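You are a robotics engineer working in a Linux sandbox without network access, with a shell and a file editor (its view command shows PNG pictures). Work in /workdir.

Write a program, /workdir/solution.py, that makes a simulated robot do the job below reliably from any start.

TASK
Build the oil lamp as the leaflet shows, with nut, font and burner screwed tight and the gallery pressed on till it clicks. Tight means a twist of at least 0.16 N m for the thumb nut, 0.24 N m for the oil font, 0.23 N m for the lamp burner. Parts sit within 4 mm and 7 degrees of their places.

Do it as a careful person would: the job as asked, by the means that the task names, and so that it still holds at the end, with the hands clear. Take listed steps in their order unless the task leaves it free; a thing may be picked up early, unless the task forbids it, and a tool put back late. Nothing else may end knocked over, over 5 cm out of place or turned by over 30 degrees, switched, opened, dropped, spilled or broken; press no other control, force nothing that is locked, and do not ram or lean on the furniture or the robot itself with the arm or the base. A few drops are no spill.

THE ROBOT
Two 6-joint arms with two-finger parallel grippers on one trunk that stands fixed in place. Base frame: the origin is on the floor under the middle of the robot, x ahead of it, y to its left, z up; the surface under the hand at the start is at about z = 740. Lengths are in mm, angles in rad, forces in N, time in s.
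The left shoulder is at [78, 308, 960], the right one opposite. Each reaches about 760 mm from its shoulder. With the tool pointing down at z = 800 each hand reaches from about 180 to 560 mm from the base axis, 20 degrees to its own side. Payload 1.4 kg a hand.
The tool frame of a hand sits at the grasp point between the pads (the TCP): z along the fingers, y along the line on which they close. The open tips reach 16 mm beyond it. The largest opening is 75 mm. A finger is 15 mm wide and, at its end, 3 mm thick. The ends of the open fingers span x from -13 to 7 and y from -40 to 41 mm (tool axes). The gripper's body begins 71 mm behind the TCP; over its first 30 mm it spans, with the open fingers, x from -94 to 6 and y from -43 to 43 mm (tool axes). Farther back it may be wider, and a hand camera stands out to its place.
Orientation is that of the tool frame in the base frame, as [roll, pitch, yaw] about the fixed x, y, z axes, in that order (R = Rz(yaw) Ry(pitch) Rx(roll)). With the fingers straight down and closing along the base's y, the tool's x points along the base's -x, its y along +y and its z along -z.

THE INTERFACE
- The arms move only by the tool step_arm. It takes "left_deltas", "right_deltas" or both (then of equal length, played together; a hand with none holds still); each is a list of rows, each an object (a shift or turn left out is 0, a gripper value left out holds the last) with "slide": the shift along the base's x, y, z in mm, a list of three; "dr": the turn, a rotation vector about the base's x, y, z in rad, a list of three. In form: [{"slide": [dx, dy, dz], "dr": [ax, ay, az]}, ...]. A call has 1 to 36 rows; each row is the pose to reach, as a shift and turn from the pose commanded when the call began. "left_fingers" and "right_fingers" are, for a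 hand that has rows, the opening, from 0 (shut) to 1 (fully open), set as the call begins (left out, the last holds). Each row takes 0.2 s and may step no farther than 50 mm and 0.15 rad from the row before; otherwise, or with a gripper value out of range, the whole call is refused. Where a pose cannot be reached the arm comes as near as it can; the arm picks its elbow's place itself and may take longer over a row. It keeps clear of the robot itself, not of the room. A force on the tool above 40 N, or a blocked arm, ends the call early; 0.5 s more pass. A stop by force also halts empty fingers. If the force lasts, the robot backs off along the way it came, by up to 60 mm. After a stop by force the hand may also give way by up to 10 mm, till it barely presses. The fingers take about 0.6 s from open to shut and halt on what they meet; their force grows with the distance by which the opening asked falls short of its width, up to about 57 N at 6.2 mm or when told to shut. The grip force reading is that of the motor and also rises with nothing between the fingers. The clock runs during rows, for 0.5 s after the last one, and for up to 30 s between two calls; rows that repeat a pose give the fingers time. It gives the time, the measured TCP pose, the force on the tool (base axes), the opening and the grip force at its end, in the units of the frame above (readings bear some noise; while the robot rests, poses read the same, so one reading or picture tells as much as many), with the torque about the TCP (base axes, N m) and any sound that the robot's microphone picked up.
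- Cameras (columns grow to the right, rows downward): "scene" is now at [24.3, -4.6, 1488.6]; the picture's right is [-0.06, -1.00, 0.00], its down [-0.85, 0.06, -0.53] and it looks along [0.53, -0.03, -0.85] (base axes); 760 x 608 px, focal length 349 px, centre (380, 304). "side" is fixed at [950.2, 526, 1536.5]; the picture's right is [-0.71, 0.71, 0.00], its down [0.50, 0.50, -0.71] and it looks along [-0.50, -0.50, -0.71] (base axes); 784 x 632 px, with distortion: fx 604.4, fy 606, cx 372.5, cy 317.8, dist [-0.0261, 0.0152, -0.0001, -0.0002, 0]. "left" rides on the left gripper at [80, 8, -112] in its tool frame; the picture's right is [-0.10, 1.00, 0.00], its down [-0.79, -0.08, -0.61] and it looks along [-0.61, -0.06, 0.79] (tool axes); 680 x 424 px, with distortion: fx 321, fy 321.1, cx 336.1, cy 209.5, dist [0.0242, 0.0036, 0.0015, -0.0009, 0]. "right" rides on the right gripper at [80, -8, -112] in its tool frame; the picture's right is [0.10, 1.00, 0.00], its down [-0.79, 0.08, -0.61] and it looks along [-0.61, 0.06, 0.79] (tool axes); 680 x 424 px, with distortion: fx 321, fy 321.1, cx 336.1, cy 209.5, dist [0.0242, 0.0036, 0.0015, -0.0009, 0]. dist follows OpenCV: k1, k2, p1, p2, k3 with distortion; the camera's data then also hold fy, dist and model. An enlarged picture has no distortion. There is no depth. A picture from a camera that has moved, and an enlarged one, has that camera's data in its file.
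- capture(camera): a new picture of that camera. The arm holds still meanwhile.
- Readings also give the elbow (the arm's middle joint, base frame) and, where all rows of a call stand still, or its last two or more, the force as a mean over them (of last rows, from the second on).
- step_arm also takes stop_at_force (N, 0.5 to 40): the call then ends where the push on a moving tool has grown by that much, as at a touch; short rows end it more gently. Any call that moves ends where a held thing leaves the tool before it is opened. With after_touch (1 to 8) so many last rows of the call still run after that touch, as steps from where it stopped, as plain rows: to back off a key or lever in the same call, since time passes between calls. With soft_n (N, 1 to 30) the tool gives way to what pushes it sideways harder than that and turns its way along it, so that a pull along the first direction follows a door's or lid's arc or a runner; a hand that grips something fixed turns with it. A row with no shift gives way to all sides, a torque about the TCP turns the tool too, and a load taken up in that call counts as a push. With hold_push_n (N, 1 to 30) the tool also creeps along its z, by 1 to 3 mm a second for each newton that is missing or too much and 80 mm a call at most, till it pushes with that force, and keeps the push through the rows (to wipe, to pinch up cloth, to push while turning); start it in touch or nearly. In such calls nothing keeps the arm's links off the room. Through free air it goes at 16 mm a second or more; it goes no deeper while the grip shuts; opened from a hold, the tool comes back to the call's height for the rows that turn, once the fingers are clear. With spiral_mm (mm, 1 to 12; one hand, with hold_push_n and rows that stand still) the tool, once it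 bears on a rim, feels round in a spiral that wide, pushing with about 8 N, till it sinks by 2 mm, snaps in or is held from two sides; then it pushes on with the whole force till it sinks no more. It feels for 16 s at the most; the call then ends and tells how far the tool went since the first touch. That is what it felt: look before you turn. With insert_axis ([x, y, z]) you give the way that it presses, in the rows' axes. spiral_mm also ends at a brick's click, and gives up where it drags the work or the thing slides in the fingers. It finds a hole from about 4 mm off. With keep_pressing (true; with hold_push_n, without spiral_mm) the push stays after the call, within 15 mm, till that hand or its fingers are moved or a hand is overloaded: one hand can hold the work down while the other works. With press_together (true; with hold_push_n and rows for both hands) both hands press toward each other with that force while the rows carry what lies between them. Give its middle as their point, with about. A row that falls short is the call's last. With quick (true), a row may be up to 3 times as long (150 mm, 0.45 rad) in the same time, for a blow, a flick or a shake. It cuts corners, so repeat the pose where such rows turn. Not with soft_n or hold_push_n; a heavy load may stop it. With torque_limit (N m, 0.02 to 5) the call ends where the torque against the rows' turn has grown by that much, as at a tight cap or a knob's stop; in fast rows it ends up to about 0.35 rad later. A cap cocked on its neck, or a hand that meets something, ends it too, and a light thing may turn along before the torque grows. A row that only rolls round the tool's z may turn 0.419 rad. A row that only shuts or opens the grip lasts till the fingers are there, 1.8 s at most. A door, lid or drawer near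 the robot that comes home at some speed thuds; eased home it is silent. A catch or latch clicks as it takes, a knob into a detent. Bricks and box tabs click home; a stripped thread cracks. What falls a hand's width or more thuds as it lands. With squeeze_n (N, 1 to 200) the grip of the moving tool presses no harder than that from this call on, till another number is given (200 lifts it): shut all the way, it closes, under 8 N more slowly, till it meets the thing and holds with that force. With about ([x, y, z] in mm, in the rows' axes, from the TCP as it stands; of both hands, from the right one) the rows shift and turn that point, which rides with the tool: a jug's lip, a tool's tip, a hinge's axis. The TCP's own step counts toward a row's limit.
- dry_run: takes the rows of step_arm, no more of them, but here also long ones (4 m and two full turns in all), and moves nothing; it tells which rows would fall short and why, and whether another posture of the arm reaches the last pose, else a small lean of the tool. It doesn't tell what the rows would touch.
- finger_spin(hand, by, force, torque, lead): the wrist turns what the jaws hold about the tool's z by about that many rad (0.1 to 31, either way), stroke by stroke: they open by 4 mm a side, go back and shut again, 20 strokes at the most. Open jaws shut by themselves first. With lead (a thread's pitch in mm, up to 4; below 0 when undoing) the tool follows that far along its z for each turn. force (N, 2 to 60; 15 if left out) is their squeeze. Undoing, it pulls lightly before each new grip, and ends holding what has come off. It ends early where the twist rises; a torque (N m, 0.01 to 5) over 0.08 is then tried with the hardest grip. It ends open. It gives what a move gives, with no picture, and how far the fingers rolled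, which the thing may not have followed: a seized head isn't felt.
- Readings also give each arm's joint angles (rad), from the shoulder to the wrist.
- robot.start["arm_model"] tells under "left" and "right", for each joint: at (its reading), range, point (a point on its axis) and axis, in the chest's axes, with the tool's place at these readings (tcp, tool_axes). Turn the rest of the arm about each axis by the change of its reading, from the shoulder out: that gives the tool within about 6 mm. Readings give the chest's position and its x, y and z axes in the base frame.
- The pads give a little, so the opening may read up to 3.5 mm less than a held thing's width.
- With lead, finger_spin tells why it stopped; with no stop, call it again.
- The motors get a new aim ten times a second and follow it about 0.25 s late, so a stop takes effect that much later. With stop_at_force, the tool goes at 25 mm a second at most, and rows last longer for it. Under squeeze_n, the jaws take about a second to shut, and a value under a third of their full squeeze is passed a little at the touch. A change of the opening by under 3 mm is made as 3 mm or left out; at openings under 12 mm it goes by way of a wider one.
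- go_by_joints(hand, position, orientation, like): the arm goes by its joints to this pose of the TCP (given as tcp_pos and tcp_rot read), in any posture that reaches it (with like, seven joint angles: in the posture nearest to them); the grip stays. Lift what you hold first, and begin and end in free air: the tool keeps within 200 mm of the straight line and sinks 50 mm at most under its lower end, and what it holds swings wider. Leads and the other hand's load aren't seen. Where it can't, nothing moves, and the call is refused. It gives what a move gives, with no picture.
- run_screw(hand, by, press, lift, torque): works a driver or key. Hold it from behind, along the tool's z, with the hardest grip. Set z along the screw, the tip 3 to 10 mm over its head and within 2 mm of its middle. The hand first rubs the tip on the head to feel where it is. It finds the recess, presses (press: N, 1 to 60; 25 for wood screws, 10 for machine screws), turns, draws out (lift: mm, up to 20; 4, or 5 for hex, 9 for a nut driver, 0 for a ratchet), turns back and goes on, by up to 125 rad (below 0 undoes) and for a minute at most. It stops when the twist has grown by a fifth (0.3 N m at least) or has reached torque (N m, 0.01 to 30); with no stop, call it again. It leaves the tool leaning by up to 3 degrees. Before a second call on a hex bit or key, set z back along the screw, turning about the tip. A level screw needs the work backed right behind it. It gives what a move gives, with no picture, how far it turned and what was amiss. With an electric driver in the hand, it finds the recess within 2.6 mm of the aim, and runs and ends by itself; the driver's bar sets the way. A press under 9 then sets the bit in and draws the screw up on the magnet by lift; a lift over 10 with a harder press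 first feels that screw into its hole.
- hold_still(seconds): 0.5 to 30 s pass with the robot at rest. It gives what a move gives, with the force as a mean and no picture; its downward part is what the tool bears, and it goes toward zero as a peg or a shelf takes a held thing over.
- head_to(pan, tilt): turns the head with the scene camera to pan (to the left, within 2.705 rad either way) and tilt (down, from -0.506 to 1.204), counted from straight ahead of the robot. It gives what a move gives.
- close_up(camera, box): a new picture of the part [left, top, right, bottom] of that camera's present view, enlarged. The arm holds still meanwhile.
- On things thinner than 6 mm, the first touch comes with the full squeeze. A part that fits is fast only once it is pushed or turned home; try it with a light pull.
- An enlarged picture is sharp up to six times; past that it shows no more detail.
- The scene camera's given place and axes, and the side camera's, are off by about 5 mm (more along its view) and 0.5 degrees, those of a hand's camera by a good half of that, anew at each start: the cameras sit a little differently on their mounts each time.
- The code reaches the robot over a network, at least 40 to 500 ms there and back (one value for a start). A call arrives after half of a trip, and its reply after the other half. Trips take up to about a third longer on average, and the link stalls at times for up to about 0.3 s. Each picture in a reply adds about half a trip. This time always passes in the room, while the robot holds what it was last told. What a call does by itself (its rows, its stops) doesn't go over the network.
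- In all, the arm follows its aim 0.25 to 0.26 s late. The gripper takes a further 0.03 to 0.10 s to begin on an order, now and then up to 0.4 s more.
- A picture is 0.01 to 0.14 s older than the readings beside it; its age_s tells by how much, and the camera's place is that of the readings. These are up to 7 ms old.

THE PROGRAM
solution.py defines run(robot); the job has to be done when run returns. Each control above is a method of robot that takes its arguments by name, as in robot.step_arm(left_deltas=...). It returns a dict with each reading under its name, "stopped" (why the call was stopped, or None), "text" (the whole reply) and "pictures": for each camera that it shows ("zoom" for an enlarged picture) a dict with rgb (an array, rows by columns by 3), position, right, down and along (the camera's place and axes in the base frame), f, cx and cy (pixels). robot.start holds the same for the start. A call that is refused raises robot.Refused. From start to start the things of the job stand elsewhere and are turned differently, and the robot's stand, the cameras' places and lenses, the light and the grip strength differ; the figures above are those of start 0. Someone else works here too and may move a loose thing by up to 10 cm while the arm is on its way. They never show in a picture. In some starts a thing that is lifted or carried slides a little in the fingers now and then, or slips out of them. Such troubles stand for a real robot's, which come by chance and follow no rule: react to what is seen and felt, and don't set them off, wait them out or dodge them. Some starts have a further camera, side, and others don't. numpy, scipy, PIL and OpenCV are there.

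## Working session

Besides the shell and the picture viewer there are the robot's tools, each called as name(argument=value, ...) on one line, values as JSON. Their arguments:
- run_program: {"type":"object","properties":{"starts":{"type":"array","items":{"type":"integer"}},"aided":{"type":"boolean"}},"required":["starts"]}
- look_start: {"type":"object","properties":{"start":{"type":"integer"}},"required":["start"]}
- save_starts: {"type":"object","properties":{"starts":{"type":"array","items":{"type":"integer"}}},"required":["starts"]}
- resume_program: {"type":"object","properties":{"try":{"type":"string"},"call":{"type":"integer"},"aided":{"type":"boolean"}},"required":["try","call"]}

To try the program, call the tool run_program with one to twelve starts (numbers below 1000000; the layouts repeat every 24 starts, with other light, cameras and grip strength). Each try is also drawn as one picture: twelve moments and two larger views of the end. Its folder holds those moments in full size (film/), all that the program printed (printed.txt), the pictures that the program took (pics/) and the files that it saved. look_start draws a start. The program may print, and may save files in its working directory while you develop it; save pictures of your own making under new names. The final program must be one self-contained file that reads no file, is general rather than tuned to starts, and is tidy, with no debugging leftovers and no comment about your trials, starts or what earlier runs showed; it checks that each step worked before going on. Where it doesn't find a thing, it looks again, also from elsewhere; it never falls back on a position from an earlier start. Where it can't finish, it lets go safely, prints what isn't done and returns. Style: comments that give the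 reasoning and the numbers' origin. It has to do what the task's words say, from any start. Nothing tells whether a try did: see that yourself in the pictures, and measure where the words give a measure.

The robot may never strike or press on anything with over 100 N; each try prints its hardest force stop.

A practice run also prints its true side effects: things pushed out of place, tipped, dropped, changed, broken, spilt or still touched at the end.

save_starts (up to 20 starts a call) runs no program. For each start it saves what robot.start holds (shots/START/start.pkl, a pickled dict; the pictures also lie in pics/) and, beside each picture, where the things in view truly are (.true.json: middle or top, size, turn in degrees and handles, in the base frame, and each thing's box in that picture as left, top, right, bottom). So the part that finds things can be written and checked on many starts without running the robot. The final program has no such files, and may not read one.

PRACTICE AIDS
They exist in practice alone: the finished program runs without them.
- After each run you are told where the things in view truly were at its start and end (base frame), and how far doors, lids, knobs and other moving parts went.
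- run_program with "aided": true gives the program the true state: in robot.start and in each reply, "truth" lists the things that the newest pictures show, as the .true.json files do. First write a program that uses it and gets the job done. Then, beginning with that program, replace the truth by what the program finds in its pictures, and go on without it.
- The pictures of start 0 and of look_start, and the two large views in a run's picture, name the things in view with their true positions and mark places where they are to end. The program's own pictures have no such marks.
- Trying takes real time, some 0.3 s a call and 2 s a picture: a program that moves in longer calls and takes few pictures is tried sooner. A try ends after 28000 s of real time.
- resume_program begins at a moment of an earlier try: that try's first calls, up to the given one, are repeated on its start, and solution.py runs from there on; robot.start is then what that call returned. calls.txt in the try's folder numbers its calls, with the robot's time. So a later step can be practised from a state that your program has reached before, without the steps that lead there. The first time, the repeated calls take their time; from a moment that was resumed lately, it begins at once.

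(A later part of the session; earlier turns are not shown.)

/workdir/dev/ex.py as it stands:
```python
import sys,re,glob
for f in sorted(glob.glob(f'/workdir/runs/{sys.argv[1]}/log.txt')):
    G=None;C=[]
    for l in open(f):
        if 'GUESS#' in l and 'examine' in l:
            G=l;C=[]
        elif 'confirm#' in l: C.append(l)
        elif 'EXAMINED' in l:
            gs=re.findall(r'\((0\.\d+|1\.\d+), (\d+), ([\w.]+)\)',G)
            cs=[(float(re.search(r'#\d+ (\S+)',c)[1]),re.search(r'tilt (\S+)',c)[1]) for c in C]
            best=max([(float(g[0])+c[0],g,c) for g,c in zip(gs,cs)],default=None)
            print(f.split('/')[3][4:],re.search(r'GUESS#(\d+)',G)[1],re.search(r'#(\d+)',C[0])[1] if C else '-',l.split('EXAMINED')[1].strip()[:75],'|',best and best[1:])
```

```bash
cd /workdir
grep -h '!!!!' runs/031_*/log.txt | grep -v FORCED | grep -v "no hand" | cut -c1-200; python dev/ex.py '031_*'
```

```text
 540   770 !!!! Trouble: the right arm stopped: stopped in row 3 (right hand): the force on the tool passed its limit at 40 N (the readings are from after the stop); the commanded pose is now the meas
 694   987 !!!! Trouble: the left arm stopped: stopped in row 3 (left hand): the force on the tool passed its limit at 40 N (the readings are from after the stop); the commanded pose is now the measur
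1383  1972 !!!! Trouble: the nut does not get tight. @ add/screw
1793  2553 !!!! Trouble: the left arm stopped: stopped in row 3 (left hand): the force on the tool passed its limit at 40 N (the readings are from after the stop); the commanded pose is now the measur
2471  3529 !!!! Trouble: the nut does not get tight. @ add/screw
3159  4517 !!!! Trouble: the nut does not get tight. @ add/screw
3402  4861 !!!! Trouble: the right arm stopped: it was out of reach. @ add/screw/follow/send
 243   310 !!!! Trouble: the right arm stopped: stopped in row 5 (right hand): the held thing left the tool; the commanded pose is now the measured one. @ add/put_on/bring_near/travel/sweep/follow/sen
 321   408 !!!! Trouble: the right arm stopped: stopped in row 7 (right hand): the held thing left the tool; the commanded pose is now the measured one. @ add/put_on/bring_near/travel/sweep/follow/sen
 773   980 !!!! Trouble: the left arm stopped: stopped in row 5 (left hand): the held thing left the tool; the commanded pose is now the measured one. @ add/fetch/lift/glide/follow/send
 795  1022 !!!! Trouble: the font is not where it should be. @ add/fetch/take/pick/check
 218   304 !!!! Trouble: the brass ring is not where it should be. @ add/fetch/take/pick/check
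 158   268 !!!! Trouble: the dome and the lamp are not where they should be. @ add/put_on/look_twice
1075  1329 !!!! Trouble: the spreader is no longer where it was. @ add/put_on/check
1307  1875 !!!! Trouble: the wick does not go on. @ add/put_on
 106   165 !!!! Trouble: the black ring is not to be seen in the fingers. @ add/fetch/check_hold
 108   168 !!!! Trouble: the left arm stopped: stopped in row 1 (left hand): the held thing left the tool; the commanded pose is now the measured one. @ free_hands/lift/glide/follow/send
 334   454 !!!! Trouble: the bead does not sit right. @ add
 358   480 !!!! Trouble: the fingers did not close on the bead. @ add/fetch/take/pick/grasp
 374   493 !!!! Trouble: the bead is not where it should be. @ add/fetch/take/pick/check
 390   506 !!!! Trouble: the bead is not where it should be. @ add/fetch/take/pick/check
 406   519 !!!! Trouble: the bead is not where it should be. @ add/fetch/take/pick/check
 422   532 !!!! Trouble: the bead is not where it should be. @ add/fetch/take/pick/check
 438   545 !!!! Trouble: the bead is not where it should be. @ add/fetch/take/pick/check
 119   177 !!!! Trouble: the spreader is not where it should be. @ site_base/move_aside/fetch/take/pick/check
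1438  2046 !!!! Trouble: the gallery is not to be found. @ add/fetch/take
1531  2271 !!!! Trouble: the gallery is not to be found. @ add/fetch/take
1637  2530 !!!! Trouble: the gallery is not to be found. @ add/fetch/take
1729  2749 !!!! Trouble: the gallery is not to be found. @ add/fetch/take
1835  3004 !!!! Trouble: the gallery is not to be found. @ add/fetch/take
1927  3222 !!!! Trouble: the gallery is not to be found. @ add/fetch/take
2023  3445 !!!! Trouble: the gallery is not to be found. @ add/fetch/take
start1032 149 152 black ring True err [-5.1  4.1  0. ] tilt 0.0/0 [388.0, 150.0, 747.0] | (('0.94', '0', '740.0'), (0.98, '0>0'))
start1032 351 354 cup True err [-4.   4.5 -2.6] tilt 1.8/0 [400.0, -89.0, 747.0] | (('0.93', '1', 'None'), (0.93, '1>2'))
start1032 428 431 nut True err [-1.8  4.2  0. ] tilt 0.0/180 [541.0, -62.0, 746.0] | (('0.83', '0', '740.0'), (0.81, '0>0'))
start1033 258 261 brass ring True err [1.  0.4 0. ] tilt 0.0/0 [257.0, 292.0, 746.0] | (('0.93', '0', '740.0'), (0.95, '0>0'))
start1033 336 339 bead True err [-1.3 -2.4  0. ] tilt 0.0/0 [429.0, -345.0, 752.0] | (('0.98', '0', '740.0'), (0.88, '0>0'))
start1033 754 757 font True err [ 3.  -2.3  0. ] tilt 0.0/0 [720.0, 48.0, 776.0] | (('0.97', '0', '740.0'), (0.92, '0>0'))
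start1033 788 791 font True err [ 2.7 -2.4  0. ] tilt 0.0/0 [725.0, 47.0, 776.0] | (('0.96', '0', '740.0'), (0.91, '0>0'))
start1033 810 813 font True err [ 2.  -3.4  0. ] tilt 0.0/0 [760.0, 96.0, 776.0] | (('0.97', '0', '740.0'), (0.93, '0>0'))
start1034 242 245 black ring True err [-2.7  6.6  0.5] tilt 90.0/90 [450.0, 267.0, 756.0] | (('1.03', '90', '740.0'), (0.91, '90>90'))
start1034 411 414 bead False  [570.0, 353.0, 756.0] | (('0.43', '82', '740.0'), (0.32, '83>76'))
start1034 417 420 bead False  [570.0, 353.0, 756.0] | (('0.49', '69', 'None'), (0.42, '69>75'))
start1034 423 426 bead False  [570.0, 353.0, 756.0] | (('0.68', '33', 'None'), (0.14, '33>29'))
start1034 439 442 bead False  [570.0, 353.0, 756.0] | (('0.44', '90', '740.0'), (0.01, '91>78'))
start1034 447 450 bead False  [570.0, 353.0, 756.0] | (('0.66', '100', '740.0'), (0.0, '100>101'))
start1034 455 458 bead False  [570.0, 353.0, 756.0] | (('0.41', '88', '760.0'), (0.07, '89>91'))
start1034 465 468 bead False  [570.0, 353.0, 756.0] | (('0.47', '38', 'None'), (0.23, '38>40'))
start1034 471 474 bead False  [570.0, 353.0, 756.0] | (('0.47', '46', 'None'), (0.24, '47>40'))
start1034 477 - bead False  [570.0, 353.0, 756.0] | None
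start1034 483 486 bead False  [570.0, 353.0, 756.0] | (('0.53', '90', '740.0'), (0.32, '91>90'))
start1034 489 492 bead False  [570.0, 353.0, 756.0] | (('0.44', '81', '740.0'), (0.37, '82>87'))
start1034 495 - bead False  [570.0, 353.0, 756.0] | None
start1034 505 - bead False  [570.0, 353.0, 756.0] | None
start1034 516 519 bead False  [570.0, 353.0, 756.0] | (('0.54', '92', '740.0'), (0.11, '93>91'))
start1034 523 - bead False  [570.0, 353.0, 756.0] | None
start1034 528 531 bead False  [570.0, 353.0, 756.0] | (('0.47', '59', 'None'), (0.32, '60>57'))
start1034 541 544 bead True err [-1.6  8.4 -0.6] tilt 33.8/146 [570.0, 353.0, 756.0] | (('0.89', '34', 'None'), (0.89, '34>34'))
start1034 621 624 cup True err [-2.2  6.4  0. ] tilt 0.0/0 [402.0, 146.0, 747.0] | (('0.98', '0', '740.0'), (0.93, '0>0'))
start1034 1390 1393 wick True err [-2.1  6.7 -0. ] tilt 0.0/0 [383.0, 292.0, 752.0] | (('1.03', '0', '740.0'), (0.97, '0>0'))
start1034 1526 1529 spreader False  [418.0, 201.0, 747.0] | (('0.48', '89', 'None'), (0.22, '89>101'))
start1034 1532 1535 spreader False  [418.0, 201.0, 747.0] | (('0.44', '39', 'None'), (0.15, '39>39'))
start1034 1539 1543 spreader False  [418.0, 201.0, 747.0] | (('0.62', '54', 'None'), (0.03, '54>54'))
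start1034 1553 1556 spreader False  [418.0, 201.0, 747.0] | (('0.48', '63', 'None'), (0.22, '63>60'))
start1034 1561 1564 spreader False  [418.0, 201.0, 747.0] | (('0.4', '61', 'None'), (0.18, '62>52'))
start1034 1568 1571 spreader False  [418.0, 201.0, 747.0] | (('0.44', '35', 'None'), (0.45, '35>37'))
start1034 1576 1579 spreader False  [418.0, 201.0, 747.0] | (('0.6', '74', 'None'), (0.5, '75>76'))
start1034 1586 1589 spreader False  [418.0, 201.0, 747.0] | (('0.55', '82', 'None'), (0.13, '82>87'))
start1034 1594 1597 spreader False  [418.0, 201.0, 747.0] | (('0.75', '92', 'None'), (0.24, '92>96'))
start1034 1600 1603 spreader False  [418.0, 201.0, 747.0] | (('0.6', '63', 'None'), (0.31, '64>48'))
start1034 1606 1609 spreader False  [418.0, 201.0, 747.0] | (('0.66', '29', 'None'), (0.19, '30>28'))
start1034 1616 1619 spreader True err [-3.4  5.3  0.2] tilt 80.2/81 [418.0, 201.0, 747.0] | (('0.78', '81', '740.0'), (0.69, '82>80'))
start1034 1729 1732 shade True err [-4.2  9.1 -1.2] tilt 118.1/118 [833.0, 354.0, 784.0] | (('0.97', '117', '740.0'), (0.97, '118>118'))
start1035 324 327 cup True err [-6.  -4.7  0.1] tilt 0.0/0 [435.0, -49.0, 747.0] | (('1.02', '0', '740.0'), (0.96, '0>0'))
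start1035 864 867 holder True err [-10.9  -0.5  -0.2] tilt 166.9/167 [435.0, 102.0, 766.0] | (('0.92', '167', 'None'), (0.79, '167>167'))
start1035 899 902 holder True err [ 86.5 140.2 -50.5] tilt 179.6/99 [521.0, 196.0, 803.0] | (('0.83', '179', 'None'), (0.82, '180>180'))
start1035 933 936 burner True err [-12.9   5.8   0.7] tilt 0.0/0 [431.0, 358.0, 760.0] | (('0.84', '0', '740.0'), (0.81, '0>0'))
start1035 939 942 holder True err [-8.9  4.2 -0.3] tilt 171.8/172 [479.0, 311.0, 761.0] | (('0.82', '171', 'None'), (0.75, '172>172'))
start1035 972 975 holder True err [  7.6  54.5 -49.2] tilt 180.0/88 [443.0, 216.0, 802.0] | (('0.81', '180', '740.0'), (0.82, '180>180'))
start1035 1005 1008 holder True err [-11.4   5.1  -0.5] tilt 0.1/0 [549.0, 323.0, 753.0] | (('0.88', '0', 'None'), (0.89, '0>0'))
start1035 1266 1269 wick True err [-17.    9.1  -0. ] tilt 0.0/0 [385.0, 178.0, 752.0] | (('1.02', '0', '740.0'), (1.0, '0>0'))
start1035 1402 1405 spreader False  [581.0, 6.0, 754.0] | (('0.68', '137', 'None'), (0.42, '138>128'))
start1035 1410 1414 spreader True err [-22.    4.8  -0.3] tilt 180.0/180 [581.0, 6.0, 754.0] | (('0.83', '180', '740.0'), (0.66, '180>180'))
start1036 233 236 brass ring True err [-2.3 -1.   0. ] tilt 0.0/0 [306.0, 134.0, 746.0] | (('1.04', '0', '740.0'), (0.92, '0>0'))
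start1036 268 271 brass ring True err [-0.9 -0.8  0. ] tilt 0.0/0 [367.0, 47.0, 766.0] | (('1.01', '0', '760.0'), (0.93, '0>0'))
start1036 385 388 cup True err [-1.8 -0.3  0.5] tilt 1.6/0 [299.0, 166.0, 747.0] | (('0.92', '0', 'None'), (0.94, '1>2'))
start1036 1309 1312 chimney True err [-0.9 -2.4 -1.3] tilt 1.0/0 [505.0, 313.0, 796.0] | (('0.71', '2', 'None'), (0.83, '2>1'))
start1036 1432 1435 crown True err [ 1.4 -2.9  0.5] tilt 0.0/0 [322.0, -228.0, 749.0] | (('1.01', '0', '740.0'), (0.96, '0>0'))
start1037 178 181 dome True err [ 4.7 -2.4 -0. ] tilt 0.0/0 [463.0, 190.0, 750.0] | (('0.94', '0', '740.0'), (0.92, '0>0'))
start1037 923 926 holder True err [  15.9  141.2 -387.4] tilt 179.4/22 [323.0, 56.0, 1139.0] | (('0.82', '179', 'None'), (0.82, '180>179'))
start1037 959 962 holder True err [ 5.  -1.2 -0.3] tilt 1.3/2 [450.0, 307.0, 754.0] | (('0.84', '1', 'None'), (0.87, '1>1'))
start1037 1033 1036 burner True err [10.2 -3.1  0.8] tilt 0.0/0 [407.0, 191.0, 760.0] | (('0.93', '0', '740.0'), (0.84, '0>0'))
start1037 1474 1477 crown True err [ 3.9 -2.9  0.5] tilt 0.0/0 [525.0, -11.0, 749.0] | (('0.91', '0', '740.0'), (0.95, '0>0'))
start1038 194 197 black ring True err [5.9 0.6 0. ] tilt 0.0/0 [271.0, -55.0, 747.0] | (('1.04', '0', '740.0'), (0.97, '0>0'))
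start1038 875 878 holder True err [ 6.4  1.4 -0.2] tilt 0.0/0 [476.0, -111.0, 753.0] | (('0.9', '0', '740.0'), (0.86, '0>0'))
start1038 1135 1138 wick True err [ 6.3  2.6 -0. ] tilt 0.0/0 [575.0, 196.0, 752.0] | (('1.05', '0', '740.0'), (0.98, '0>0'))
start1038 1272 1275 spreader True err [ 6.   1.8 -0.7] tilt 2.4/0 [447.0, 150.0, 754.0] | (('0.86', '0', 'None'), (0.88, '1>3'))
start1038 1342 1345 chimney True err [3.5 3.6 0.4] tilt 93.2/95 [435.0, 147.0, 761.0] | (('0.84', '95', '740.0'), (0.94, '95>93'))
start1038 1383 1386 chimney True err [5.8 2.8 0.1] tilt 0.0/0 [478.0, 229.0, 796.0] | (('0.88', '0', '740.0'), (0.79, '0>0'))
start1038 1461 1464 shade True err [6.4 2.4 0. ] tilt 0.0/0 [442.0, 177.0, 778.0] | (('0.84', '0', '740.0'), (0.89, '0>0'))
start1038 1541 1544 crown True err [6.9 0.9 0.5] tilt 0.0/0 [358.0, -136.0, 749.0] | (('1.02', '0', '740.0'), (0.98, '0>0'))
start1039 1094 1097 wick True err [ 1.8 -5.4 -0. ] tilt 0.0/0 [511.0, 270.0, 752.0] | (('1.04', '0', '740.0'), (0.98, '0>0'))
start1039 1100 1103 spreader True err [-36.8 312.2  -0.3] tilt 0.0/0 [548.0, -48.0, 754.0] | (('0.72', '0', '740.0'), (0.88, '0>0'))
start1039 1143 1146 wick False  [546.0, 96.0, 749.0] | (('0.7', '89', '740.0'), (0.14, '90>94'))
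start1039 1149 1152 wick False  [546.0, 96.0, 749.0] | (('0.61', '90', 'None'), (0.29, '90>94'))
start1039 1156 1159 wick False  [546.0, 96.0, 749.0] | (('0.72', '90', 'None'), (0.12, '91>86'))
start1039 1164 1167 wick False  [546.0, 96.0, 749.0] | (('0.78', '90', 'None'), (0.05, '90>98'))
start1039 1172 1175 wick True err [ 0.9 -7.1 -0.1] tilt 89.9/90 [546.0, 96.0, 749.0] | (('0.91', '89', '740.0'), (0.89, '90>90'))
start1039 1180 1183 spreader False  [548.0, -48.0, 754.0] | (('0.79', '51', 'None'), (0.36, '51>47'))
start1039 1188 1191 spreader False  [548.0, -48.0, 754.0] | (('0.42', '31', 'None'), (0.6, '31>22'))
start1039 1198 1201 spreader False  [548.0, -48.0, 754.0] | (('0.95', '51', 'None'), (0.26, '51>57'))
start1039 1206 1209 spreader False  [548.0, -48.0, 754.0] | (('0.49', '80', 'None'), (0.0, '80>81'))
start1039 1212 1215 spreader False  [548.0, -48.0, 754.0] | (('0.69', '60', 'None'), (0.18, '61>61'))
start1039 1218 1221 spreader False  [548.0, -48.0, 754.0] | (('0.54', '44', 'None'), (0.13, '44>51'))
start1039 1227 1230 spreader True err [ 1.5 -7.8 -0.3] tilt 0.0/0 [548.0, -48.0, 754.0] | (('0.92', '0', '740.0'), (0.95, '0>0'))
start1039 1328 1331 wick True err [ 5.6 -3.6 -1.3] tilt 0.2/161 [411.0, 271.0, 754.0] | (('0.98', '0', 'None'), (0.92, '0>0'))
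start1039 1410 - gallery False  None | None
start1039 1423 1426 gallery False  None | (('0.54', '39', 'None'), (0.26, '40>42'))
start1039 1431 1434 gallery True  None | (('0.79', '0', 'None'), (0.74, '1>0'))
start1039 1600 1603 shade True err [ 2.  -5.5  0. ] tilt 0.0/0 [518.0, 169.0, 778.0] | (('1.04', '0', '740.0'), (0.95, '0>0'))
start1039 1673 1676 crown True err [-1.9 -6.3  0.5] tilt 0.0/0 [348.0, -312.0, 749.0] | (('1.01', '0', '740.0'), (0.96, '0>0'))
start1040 123 126 black ring True err [ 2.6 -0.5  0. ] tilt 0.0/0 [317.0, -155.0, 747.0] | (('0.98', '0', '740.0'), (0.99, '0>0'))
start1040 285 288 bead True err [1.5 1.8 0. ] tilt 0.0/180 [386.0, -105.0, 752.0] | (('0.99', '0', '740.0'), (0.96, '0>0'))
start1041 134 137 spreader False  [534.0, 136.0, 747.0] | (('0.45', '111', 'None'), (0.44, '111>116'))
start1041 140 143 spreader False  [534.0, 136.0, 747.0] | (('0.51', '51', 'None'), (0.15, '51>55'))
start1041 146 149 spreader False  [534.0, 136.0, 747.0] | (('0.45', '68', 'None'), (0.29, '68>70'))
start1041 161 164 spreader False  [534.0, 136.0, 747.0] | (('0.64', '89', 'None'), (0.33, '90>86'))
start1041 169 172 spreader False  [534.0, 136.0, 747.0] | (('0.53', '28', 'None'), (0.24, '28>26'))
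start1041 177 180 spreader False  [534.0, 136.0, 747.0] | (('0.44', '108', 'None'), (0.3, '108>92'))
start1041 185 188 spreader False  [534.0, 136.0, 747.0] | (('0.49', '42', 'None'), (0.49, '43>39'))
start1041 194 197 spreader True err [ 0.5 -2.4 -2.4] tilt 80.5/81 [534.0, 136.0, 747.0] | (('0.73', '81', 'None'), (0.7, '82>80'))
start1041 1068 1071 burner True err [ 2.6 -0.6  0.7] tilt 0.0/0 [451.0, -171.0, 760.0] | (('0.88', '0', '740.0'), (0.92, '0>0'))
start1041 1360 - gallery False  None | None
start1041 1363 - gallery False  None | None
start1041 1453 - gallery False  None | None
start1041 1456 - gallery False  None | None
start1041 1546 - gallery False  None | None
start1041 1549 - gallery False  None | None
start1041 1552 - gallery False  None | None
start1041 1557 1560 gallery False  None | (('0.56', '138', 'None'), (0.24, '138>137'))
start1041 1648 - gallery False  None | None
start1041 1651 - gallery False  None | None
start1041 1654 - gallery False  None | None
start1041 1744 - gallery False  None | None
start1041 1747 - gallery False  None | None
start1041 1750 - gallery False  None | None
start1041 1755 1758 gallery False  None | (('0.52', '106', 'None'), (0.65, '107>118'))
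start1041 1846 - gallery False  None | None
start1041 1849 - gallery False  None | None
start1041 1852 - gallery False  None | None
start1041 1942 - gallery False  None | None
start1041 1945 - gallery False  None | None
start1041 1948 - gallery False  None | None
start1042 280 283 bead True err [-4.3  5.  -0. ] tilt 0.0/0 [312.0, -148.0, 752.0] | (('0.96', '0', '740.0'), (0.93, '0>0'))
start1042 652 655 holder True err [-4.3  1.7 -0.2] tilt 0.0/0 [576.0, -358.0, 753.0] | (('0.85', '0', '740.0'), (0.92, '0>0'))
start1042 658 661 font True err [-3.9  3.7 -0.5] tilt 108.0/108 [637.0, -146.0, 771.0] | (('0.94', '108', 'None'), (0.94, '109>108'))
start1043 128 131 dome True err [-7.4 -3.  -0.1] tilt 0.9/0 [321.0, 151.0, 750.0] | (('0.97', '0', '740.0'), (0.96, '0>0'))
start1043 286 289 brass ring True err [-7.5 -0.6  0. ] tilt 0.0/0 [454.0, 273.0, 746.0] | (('1.03', '0', '740.0'), (0.96, '0>0'))
start1043 713 716 font True err [-3.6 -1.3 -1.2] tilt 121.8/122 [649.0, -26.0, 770.0] | (('0.95', '121', '740.0'), (0.92, '122>121'))
```

```bash
cd /workdir; cat src/a_job.py
```

```text
# ---------------------------------------------------------------------------- the job

PITCH = 1.25        # mm a turn, measured on the nut
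SEATED = 0.12       # N m over the running friction, which wavers by 0.08: the part has met its seat
SLIPPING = 10       # steps of 0.1 rad on the seat; the twist grows by 0.025 to 0.14 N m in each


class Job:
    def __init__(self, robot):
        self.rig = Rig(robot)
        self.world = self.rig.world
        self.scout, self.planner = Scout(self.rig), Planner(self.rig)
        self.done = []
        self.felt = []      # the torques that were read while the latest part was turned

    # ------------------------------------------------------------------------ taking and leaving

    def take(self, name, goal_for, depth=0):
        """Grips a part so that it can be put at its goal, and gives the hand. Where that can't be
        done at once, it first moves what is in the way, or sets the part down more handily."""
        world, planner = self.world, self.planner
        for _ in range(5):
            if name not in world.local:
                raise Trouble(f'the {name} is not to be found')
            plan = planner.plan(name, goal_for)
            if plan is None and PARTS[name].reversible and tilt_of(world.pose(name)) > 1:
                world.turn_over(name)
                plan = planner.plan(name, goal_for)
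            if plan is not None:
                planner.failed_picks.append(world.pose(name) @ plan.hold)
                self.pick(name, plan)
                planner.failed_picks.pop()
                return plan.hand
            blocker = planner.blocker(name, goal_for) if depth < 3 else None
            if blocker is None and goal_for != planner.on_lamp:
                break
            self.move_aside(blocker or name, depth + 1)
        raise Trouble(f'no hand can get at the {name}')

    def fetch(self, name, goal_for, depth=0):
        """Takes a part and lifts it clear, from the table or off the lamp."""
        hand = self.take(name, goal_for, depth)
        self.lift(hand)
        self.scout.check_hold(hand)
        return hand

    def lift(self, hand):
        """Raises a held part clear of what it may lie on: the table, the plate or the lamp."""
        world, name = self.world, self.rig.held(hand)
        lowest = apply(world.on_lamp(name), PARTS[name].skin[:, :3])[:, 2].min()
        out = norm(apply(world.on_lamp(name), PARTS[name].middle)[:2])
        rise = world.lamp_top() + OVER - lowest
        if out > PARTS['base'].radius:
            rise = LIFT - lowest
        elif out > 30:
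            rise = min(rise, LIFT)
        if rise > 0:
            tools = up(np.linspace(rise, 0, 6)) @ world.pose(hand)
            self.rig.glide(hand, tools[in_range(self.rig.space(hand).readings(tools)).argmax()], pace=8)

    def move_aside(self, name, depth=0):
        self.set_down(self.fetch(name, self.planner.on_table, depth), self.planner.on_table)

    def pick(self, name, plan):
        rig, world, hand, grip = self.rig, self.world, plan.hand, plan.grip

        def aim(height):
            return up(height) @ world.pose(name) @ plan.hold

        rig.park(OTHER[hand])
        rig.travel(hand, rig.reading_for(hand, aim(plan.rise)), grip.opening)
        world.jostle(name, 4)
        self.scout.check(hand, name)
        rig.settle(hand, aim(plan.rise), grip.point, 3, tries=2)
        rig.glide(hand, aim(12))
        world.jostle(name, 1)
        self.scout.check(hand, name, close=True)
        self.grasp(hand, name, grip, aim(0))
        # Shutting centres the part between the pads.
        tool, T = world.pose(hand), world.pose(name)
        aside = (apply(T @ plan.hold, grip.point) - tool[:3, 3]) @ tool[:3, 1]
        world.put(name, shift(-aside * tool[:3, 1]) @ T, hand, tilt=0.04, turn=0.03)

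    def grasp(self, hand, name, grip, tool):
        self.rig.settle(hand, tool, grip.point, 0.9)
        self.rig.fingers(hand, 0, PARTS[name].squeeze)
        if self.rig.reply[hand + '_grasp_force'] < 0.7 * min(PARTS[name].squeeze, 30):      # still shutting
            self.rig.call('hold_still', seconds=1)
        # The pads give, so the opening reads up to 3.5 mm less than the width.
        if not -5 < self.world.width[hand] - grip.width < 3:
            raise Trouble(f'the fingers did not close on the {name}')

    def release(self, hand):
        """Takes the arm's push off before the fingers open, so that it doesn't spring."""
        self.rig.follow(hand, [self.world.q[hand]] * 2)
        self.rig.fingers(hand, self.world.width[hand] + 17)

    def holding_at(self, hand, T):
        """The tool's pose that brings the held part to T."""
        return T @ despun(inv(self.world.local[self.rig.held(hand)]))

    def set_down(self, hand, goal_for, blind=False):
        rig, world, name = self.rig, self.world, self.rig.held(hand)
        part, T = PARTS[name], self.planner.place_for(hand, goal_for)
        if name == 'base':
            rig.hop(hand, self.holding_at(hand, T), LIFT)
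        else:
            rig.travel(hand, rig.reading_for(hand, self.holding_at(hand, up(LIFT) @ T)))
            if not blind:
                self.scout.check(hand)
                self.scout.check_hold(hand)
            rig.settle(hand, self.holding_at(hand, up(6) @ T), world.local[name][:3, 3], 2, tries=3)
            rig.glide(hand, self.holding_at(hand, up(-1.5) @ T), pace=2)
        upright = tilt_of(T) < 0.01
        now = level(world.pose(name)) if upright else world.pose(name)
        world.put(name, part.lying(now[:3, :3], apply(now, part.mass_centre)[:2]))
        self.release(hand)
        world.jostle(name, 2.5)
        rig.back_off(hand)
        if upright and not blind:
            self.scout.check(hand, name)
        else:
            world.forget(name)
            self.scout.survey()

    # ------------------------------------------------------------------------ putting on

    def watch(self, hand, height, tool):
        """Has the idle hand look at a height of the lamp, clear of the other's way to a pose."""
        self.rig.travel(OTHER[hand], self.planner.watch_postures(OTHER[hand], self.world.on_axis(height), tool), 75)
        self.world.jostle('base', 1.5)
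        self.scout.check(OTHER[hand])

    def look_twice(self, hand, name, height):
        """Views a height of the lamp with both hands' cameras. The part must show in one, and so
        must the lamp."""
        radius = 45 + 0.8 * PARTS[name].radius
        results = [self.rig.look(camera, self.world.on_axis(height), radius) for camera in (OTHER[hand], hand)]
        shown = {key for shares in results for key, share in shares.items() if share > SEEN}
        if name not in shown or not (shown - {name}) & {'base', *self.world.borne_by('base')}:
            raise Trouble(f'the {name} and the lamp are not where they should be')

    def bring_near(self, hand, tool):
        """Carries a part low over the table up to the lamp, so that it can't fall far on the way."""
        rig, world, name = self.rig, self.world, self.rig.held(hand)
        way = (world.middle(name) - world.on_axis(0)) * [1, 1, 0]
        beside = PARTS['base'].radius + PARTS[name].radius + 30
        if norm(way) > beside + 60:
            foot = (tool @ world.local[name])[2, 3] - TABLE
            space = rig.space(hand)
            postures = space.readings(shift(beside * unit(way)) @ up(np.array([40, 70, 110]) - foot) @ tool)
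            free = in_range(postures) & (space.clearance(postures, rig.balls(hand), 20) >= 20)
            if free.any():
                rig.travel(hand, postures[free.argmax()])

    def put_on(self, hand, name):
        rig, world, part = self.rig, self.world, PARTS[name]
        goal = inv(world.pose('base')) @ self.planner.place_for(hand, self.planner.on_lamp)
        top, lowest = world.lamp_top(), goal[2, 3]

        def at(height):
            return self.holding_at(hand, world.pose('base') @ up(height) @ spin(yaw_of(goal)))

        def line_up(height, within):
            self.look_twice(hand, name, height + 5)
            rig.settle(hand, at(height), world.local[name][:3, 3], within)

        self.bring_near(hand, at(top))
        self.scout.check('scene')
        rig.travel(hand, rig.reading_for(hand, at(top + OVER)))
        self.watch(hand, part.mouth, at(lowest))
        self.scout.check_hold(hand)
        if top > part.mouth + 5:        # it has to pass over what stands in the middle
            line_up(top + 4, 1.5)
        else:
            self.look_twice(hand, name, top + 10)
        rig.glide(hand, at(part.mouth + 5), pace=8)
        # The arm is soft, so 6 mm down is only a light touch if the part has missed.
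        for _ in range(6):
            line_up(part.mouth + 2, 0.6)
            rig.glide(hand, at(part.mouth - 6), pace=2)
            world.loosen(name, tilt=0.02, side=0.5, axial=1.5)
            world.jostle('base', 0.5)
            self.look_twice(hand, name, part.mouth)
            place = world.on_lamp(name)[:3, 3]
            if place[2] < part.mouth - 2 and norm(place[:2]) < 2.5 + 0.03 * part.radius:
                break
            rig.glide(hand, up(part.mouth + 5 - place[2]) @ world.pose(hand), pace=4)
            world.loosen(name, tilt=0.02, side=0.5, axial=1)
        else:
            raise Trouble(f'the {name} does not go on')
        self.lower(hand, name, at, lowest)
        world.put(name, world.pose('base') @ up(part.rest) @ spin(yaw_of(world.on_lamp(name))), 'base',
                  tilt=0.02, turn=0.05, side=0.5, axial=2.5)
        if part.twist:      # a first stroke catches the thread, so that it stands fast
            self.felt = []
            self.turn(hand, name, 1.55)
        self.release(hand)
        rig.back_off(hand)
        self.inspect(hand, name)

    def lower(self, hand, name, at, lowest):
        """Leads a part down in short legs. Where it catches, as on the end of the rod's thread,
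        it is wiggled under a light push, more widely each time."""
        rig, world = self.rig, self.world
        angles = np.linspace(0, np.pi, 19)[1:]
        petals = np.sin(3 * angles)[:, None] * rz(angles)[..., 0]
        height, width = world.on_lamp(name)[2, 3], 2
        while height > lowest + 4 and width < 6:
            goal = max(height - 20, lowest - 3)
            rig.glide(hand, at(goal), pace=5)
            height = world.on_lamp(name)[2, 3]
            if height > goal + 7:
                rig.follow(hand, [rig.reading_for(hand, tool) for tool in shift(width * petals) @ at(height - 3)])
                width += 1
        rig.glide(hand, at(lowest - 3), pace=2)

    def inspect(self, hand, name):
        """Sees from the side where a part that has been let go is on the lamp."""
        rig, world, part = self.rig, self.world, PARTS[name]
        world.jostle('base', 1)
        view = rig.picture(OTHER[hand], world.middle(name), 70 + 0.5 * part.radius)
        shares = [world.observe(view), self.scout.close_look(hand, name)]
        if max(share.get(name, 0) for share in shares) < SEEN:
            height = (part.seat + world.lamp_top()) / 2
            self.watch(hand, height, world.pose(hand))
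            if not self.scout.find_on_lamp(name, rig.picture(OTHER[hand], world.on_axis(height), 120)):
                raise Trouble(f'the {name} is not on the lamp')
        # Glass shows its height poorly, and nothing can lie below its seat.
        world.local[name] = up(max(0, part.seat - 2 - world.local[name][2, 3])) @ world.local[name]

    def sits(self, name, height):
        """The task allows 4 mm and 7 degrees; sight is good to about 1 mm and 1.5 degrees."""
        if self.world.parent.get(name) != 'base':
            return False
        # The chimney's height shows poorly, but if it isn't home it stands 14 mm up on the rim.
        T, slack = self.world.on_lamp(name), 8 if PARTS[name].glass else 3
        return T[2, 3] < height + slack and norm(T[:2, 3]) < 3 and tilt_of(T) < 5.5 * DEG

    # ------------------------------------------------------------------------ screwing and pressing

    def twist(self):
        """The latest torque less the friction of joints and thread. That shows in the first 30
        readings, or 9 rad, as the shortest thread runs free for 19."""
        return self.felt[-1] - np.median(self.felt[:30]) if self.felt else 0

    def turn(self, hand, name, most=4.0):
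        """Turns the gripped part clockwise as far as the hand has room, and tells if it got tight.
        Two readings must be 40 % over the twist that is asked; if the fingers slip, the mean of
        five must reach it. A push of 4 N catches the thread and keeps the base from turning."""
        rig, world, part = self.rig, self.world, PARTS[name]
        lamp, space = world.pose('base'), rig.space(hand, [name])
        start = inv(lamp) @ world.pose(hand)
        angles = np.arange(0.1, most, 0.1)
        tools = lamp @ up(-PITCH * angles / (2 * np.pi)) @ spin(-angles) @ start
        free = space.room(np.array([tools, up(25) @ tools]), hand_balls(world, hand, world.width[hand] + 8)) > 0
        free[:2] = True
        path = [world.reading_for(hand, tool) for tool in tools[np.cumprod(free) > 0]]
        twists, tight = [], False
        while path and len(twists) < SLIPPING and not tight:
            rows = 1 if self.twist() > SEATED else 3
            rig.follow(hand, path[:rows], 4, part.grips[0].point)
            path = path[rows:]
            self.felt.append(rig.reply[hand + '_ft_torque'][2])
            twists = [*twists, self.twist()] if self.twist() > SEATED else []
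            tight = (len(twists) > 1 and min(twists[-2:]) > 1.4 * part.twist
                     or len(twists) == SLIPPING and np.mean(twists[-5:]) > part.twist)
        angle = (azimuth_of(start) - azimuth_of(inv(lamp) @ world.pose(hand)) + 0.5) % (2 * np.pi) - 0.5
        sunk = np.clip(world.local[name][2, 3] - part.seat, 0, PITCH * max(angle, 0) / (2 * np.pi))
        world.put(name, world.pose(name) @ up(-sunk) @ spin(-angle), 'base', tilt=0.005, turn=0.12, side=0.3, axial=0.7)
        return tight

    def screw(self, name):
        """Runs a part down stroke by stroke till it is tight."""
        rig, world, part = self.rig, self.world, PARTS[name]
        grip = part.grips[0]
        hand, tilt, azimuths = self.planner.strokes(name)
        clear = 17 if part.trim else 3      # the open fingers have to pass over the burner's knob

        def aim(azimuth, height=0):
            return up(height) @ grip.tool(world.pose(name), azimuth, tilt)

        def start():
            return azimuths[np.argmax(trim_gaps(part, inv(world.pose(name)) @ aim(azimuths), grip.width) > 5)]

        rig.park(OTHER[hand])
        rig.travel(hand, rig.reading_for(hand, aim(start(), 25)), grip.opening)
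        for _ in range(30):
            world.jostle('base', 1.5)
            self.scout.check(hand, name)
            azimuth = start()
            rig.glide(hand, aim(azimuth, clear))
            self.grasp(hand, name, grip, aim(azimuth))
            tight = self.turn(hand, name)
            self.release(hand)
            if tight:
                break
            now = azimuths.mean() + wrap(azimuth_of(world.pose(hand)) - azimuths.mean())
            rig.glide(hand, aim(now, clear))
            arc = np.linspace(now, start(), int(abs(start() - now) / 0.13) + 2)[1:]
            rig.follow(hand, [rig.reading_for(hand, tool) for tool in aim(arc, clear)])
        else:
            raise Trouble(f'the {name} does not get tight')
        rig.back_off(hand)
        self.watch(hand, part.seat, world.pose(hand))
        world.loosen(name, axial=2)
        self.inspect(hand, name)
        if not self.sits(name, part.seat):
            raise Trouble(f'the {name} jams short of its seat')

    def press(self, name):
        """Presses the gallery home with both fingertips on its floor, either side of the wick.
        A grip on its wall would slide before it clicks."""
        rig, world = self.rig, self.world
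        azimuths, tilts = grid(SPINS, np.array([25, 30, 35, 40]) * DEG).T
        R = lean(azimuths, tilts)
        # The tips are set so far ahead that the leaning fingers are midway between the walls.
        holds = pose(R, [0, 0, 8] + rz(azimuths)[..., 0] * (tilts[:, None] - 0.6) * 17 - R @ TIPS)
        merits = {hand: rig.space(hand, [OTHER[hand], name, 'wick', 'burner'])
                  .merit(world.pose(name) @ holds, hand_balls(world, hand, 23), (0, 34)) - 15 * tilts
                  + self.planner.whim(len(holds)) / 3 for hand in SIDE}
        hand = max(SIDE, key=lambda hand: merits[hand].max())

        def at(height):
            return world.pose(name) @ up(height) @ holds[merits[hand].argmax()]

        rig.park(OTHER[hand])
        rig.travel(hand, rig.reading_for(hand, at(34)), 23)
        self.watch(hand, PARTS[name].mouth, at(0))
        self.look_twice(hand, name, PARTS[name].mouth)
        rig.settle(hand, at(20), TIPS, 0.8)
        rig.glide(hand, at(-3), pace=4)
        touching, force = world.q[hand], 0
        while force < 32 and not rig.clicked:       # the shoulder's motor gives no more
            rig.follow(hand, [touching] * 4, push=force + np.arange(1, 5))
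            force += 4
        rig.follow(hand, [touching] * 8, push=np.linspace(force, 0, 8))
        rig.glide(hand, at(32), pace=8)
        self.inspect(hand, name)
        if not rig.clicked:
            raise Trouble(f'the {name} does not click')

    # ------------------------------------------------------------------------ step by step

    def prepare(self):
        """Learns the arms' errors and brings the base to its site."""
        world, planner = self.world, self.planner
        for hand in SIDE:
            if hand not in self.rig.calibrated:
                self.scout.calibrate(hand)
                self.rig.calibrated.add(hand)
        if self.scout.lost():
            self.scout.survey()
        if 'base' not in world.local:
            raise Trouble('the base is not to be found')

    def site_base(self):
        planner = self.planner
        planner.choose_site()
        if norm(planner.lane[1] - planner.lane[0]) > 1:
            for name in planner.in_lane(planner.lane):
                if PARTS[name].seat:
                    self.move_aside(name)
            self.set_down(self.take('base', planner.on_site), planner.on_site)
        planner.lane = np.array([self.world.pose('base')[:2, 3]] * 2)

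    def add(self, name):
        part = PARTS[name]
        if not self.sits(name, part.rest):
            self.rig.clicked = False
            self.scout.check('scene')
            self.put_on(self.fetch(name, self.planner.on_lamp), name)
            if not self.sits(name, part.rest):
                raise Trouble(f'the {name} does not sit right')
        if part.twist:
            self.screw(name)
        if name == 'gallery' and not self.rig.clicked:
            self.press(name)

    def free_hands(self):
        """Sets down what the hands hold, and draws them clear."""
        rig = self.rig
        for hand in SIDE:
            if rig.held(hand) == 'base':
                self.set_down(hand, self.planner.on_site, blind=True)
            elif rig.held(hand):
                self.lift(hand)
                self.set_down(hand, self.planner.on_table, blind=True)
            elif not rig.parked(hand):
                self.release(hand)
                rig.back_off(hand)

    def attempt(self, step, *arguments):
        """Does a step. After any trouble it frees the hands, looks over the table and tries again.
        It is a trouble too if a step asks for a thing that is lost, or finds no fit to choose from."""
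        self.planner.failed_picks = []
        for self.planner.failures in range(8):
            try:
                if self.planner.failures and self.rig.table:
                    self.free_hands()
                    self.scout.survey()
                step(*arguments)
                return True
            except (Trouble, LookupError, ValueError, cv2.error) as trouble:
                print(f'Trouble: {trouble}.')
        return False

    def build(self):
        if self.attempt(self.prepare) and self.attempt(self.site_base):
            for name in ORDER:
                if not self.attempt(self.add, name):
                    break
                self.done.append(name)
                print(f'The {name} is on.')

    def finish(self):
        """Draws the hands clear, and sees with the head that the uppermost parts are still there."""
        rig, world = self.rig, self.world
        self.free_hands()
        for hand in SIDE:
            rig.park(hand)
        if self.done:
            world.jostle('base', 2)
            shares = rig.look('scene', world.on_axis(world.lamp_top() / 2), 170)
            self.done[-3:] = [name for name in self.done[-3:] if shares.get(name, 1) > 0.2]


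def run(robot):
    job = Job(robot)
    if job.attempt(job.scout.begin):
        job.build()
        job.attempt(job.finish)
    left = [name for name in ORDER if name not in job.done]
    print('Not done: ' + ', '.join(left) + '.' if left else 'The lamp is built.')
```

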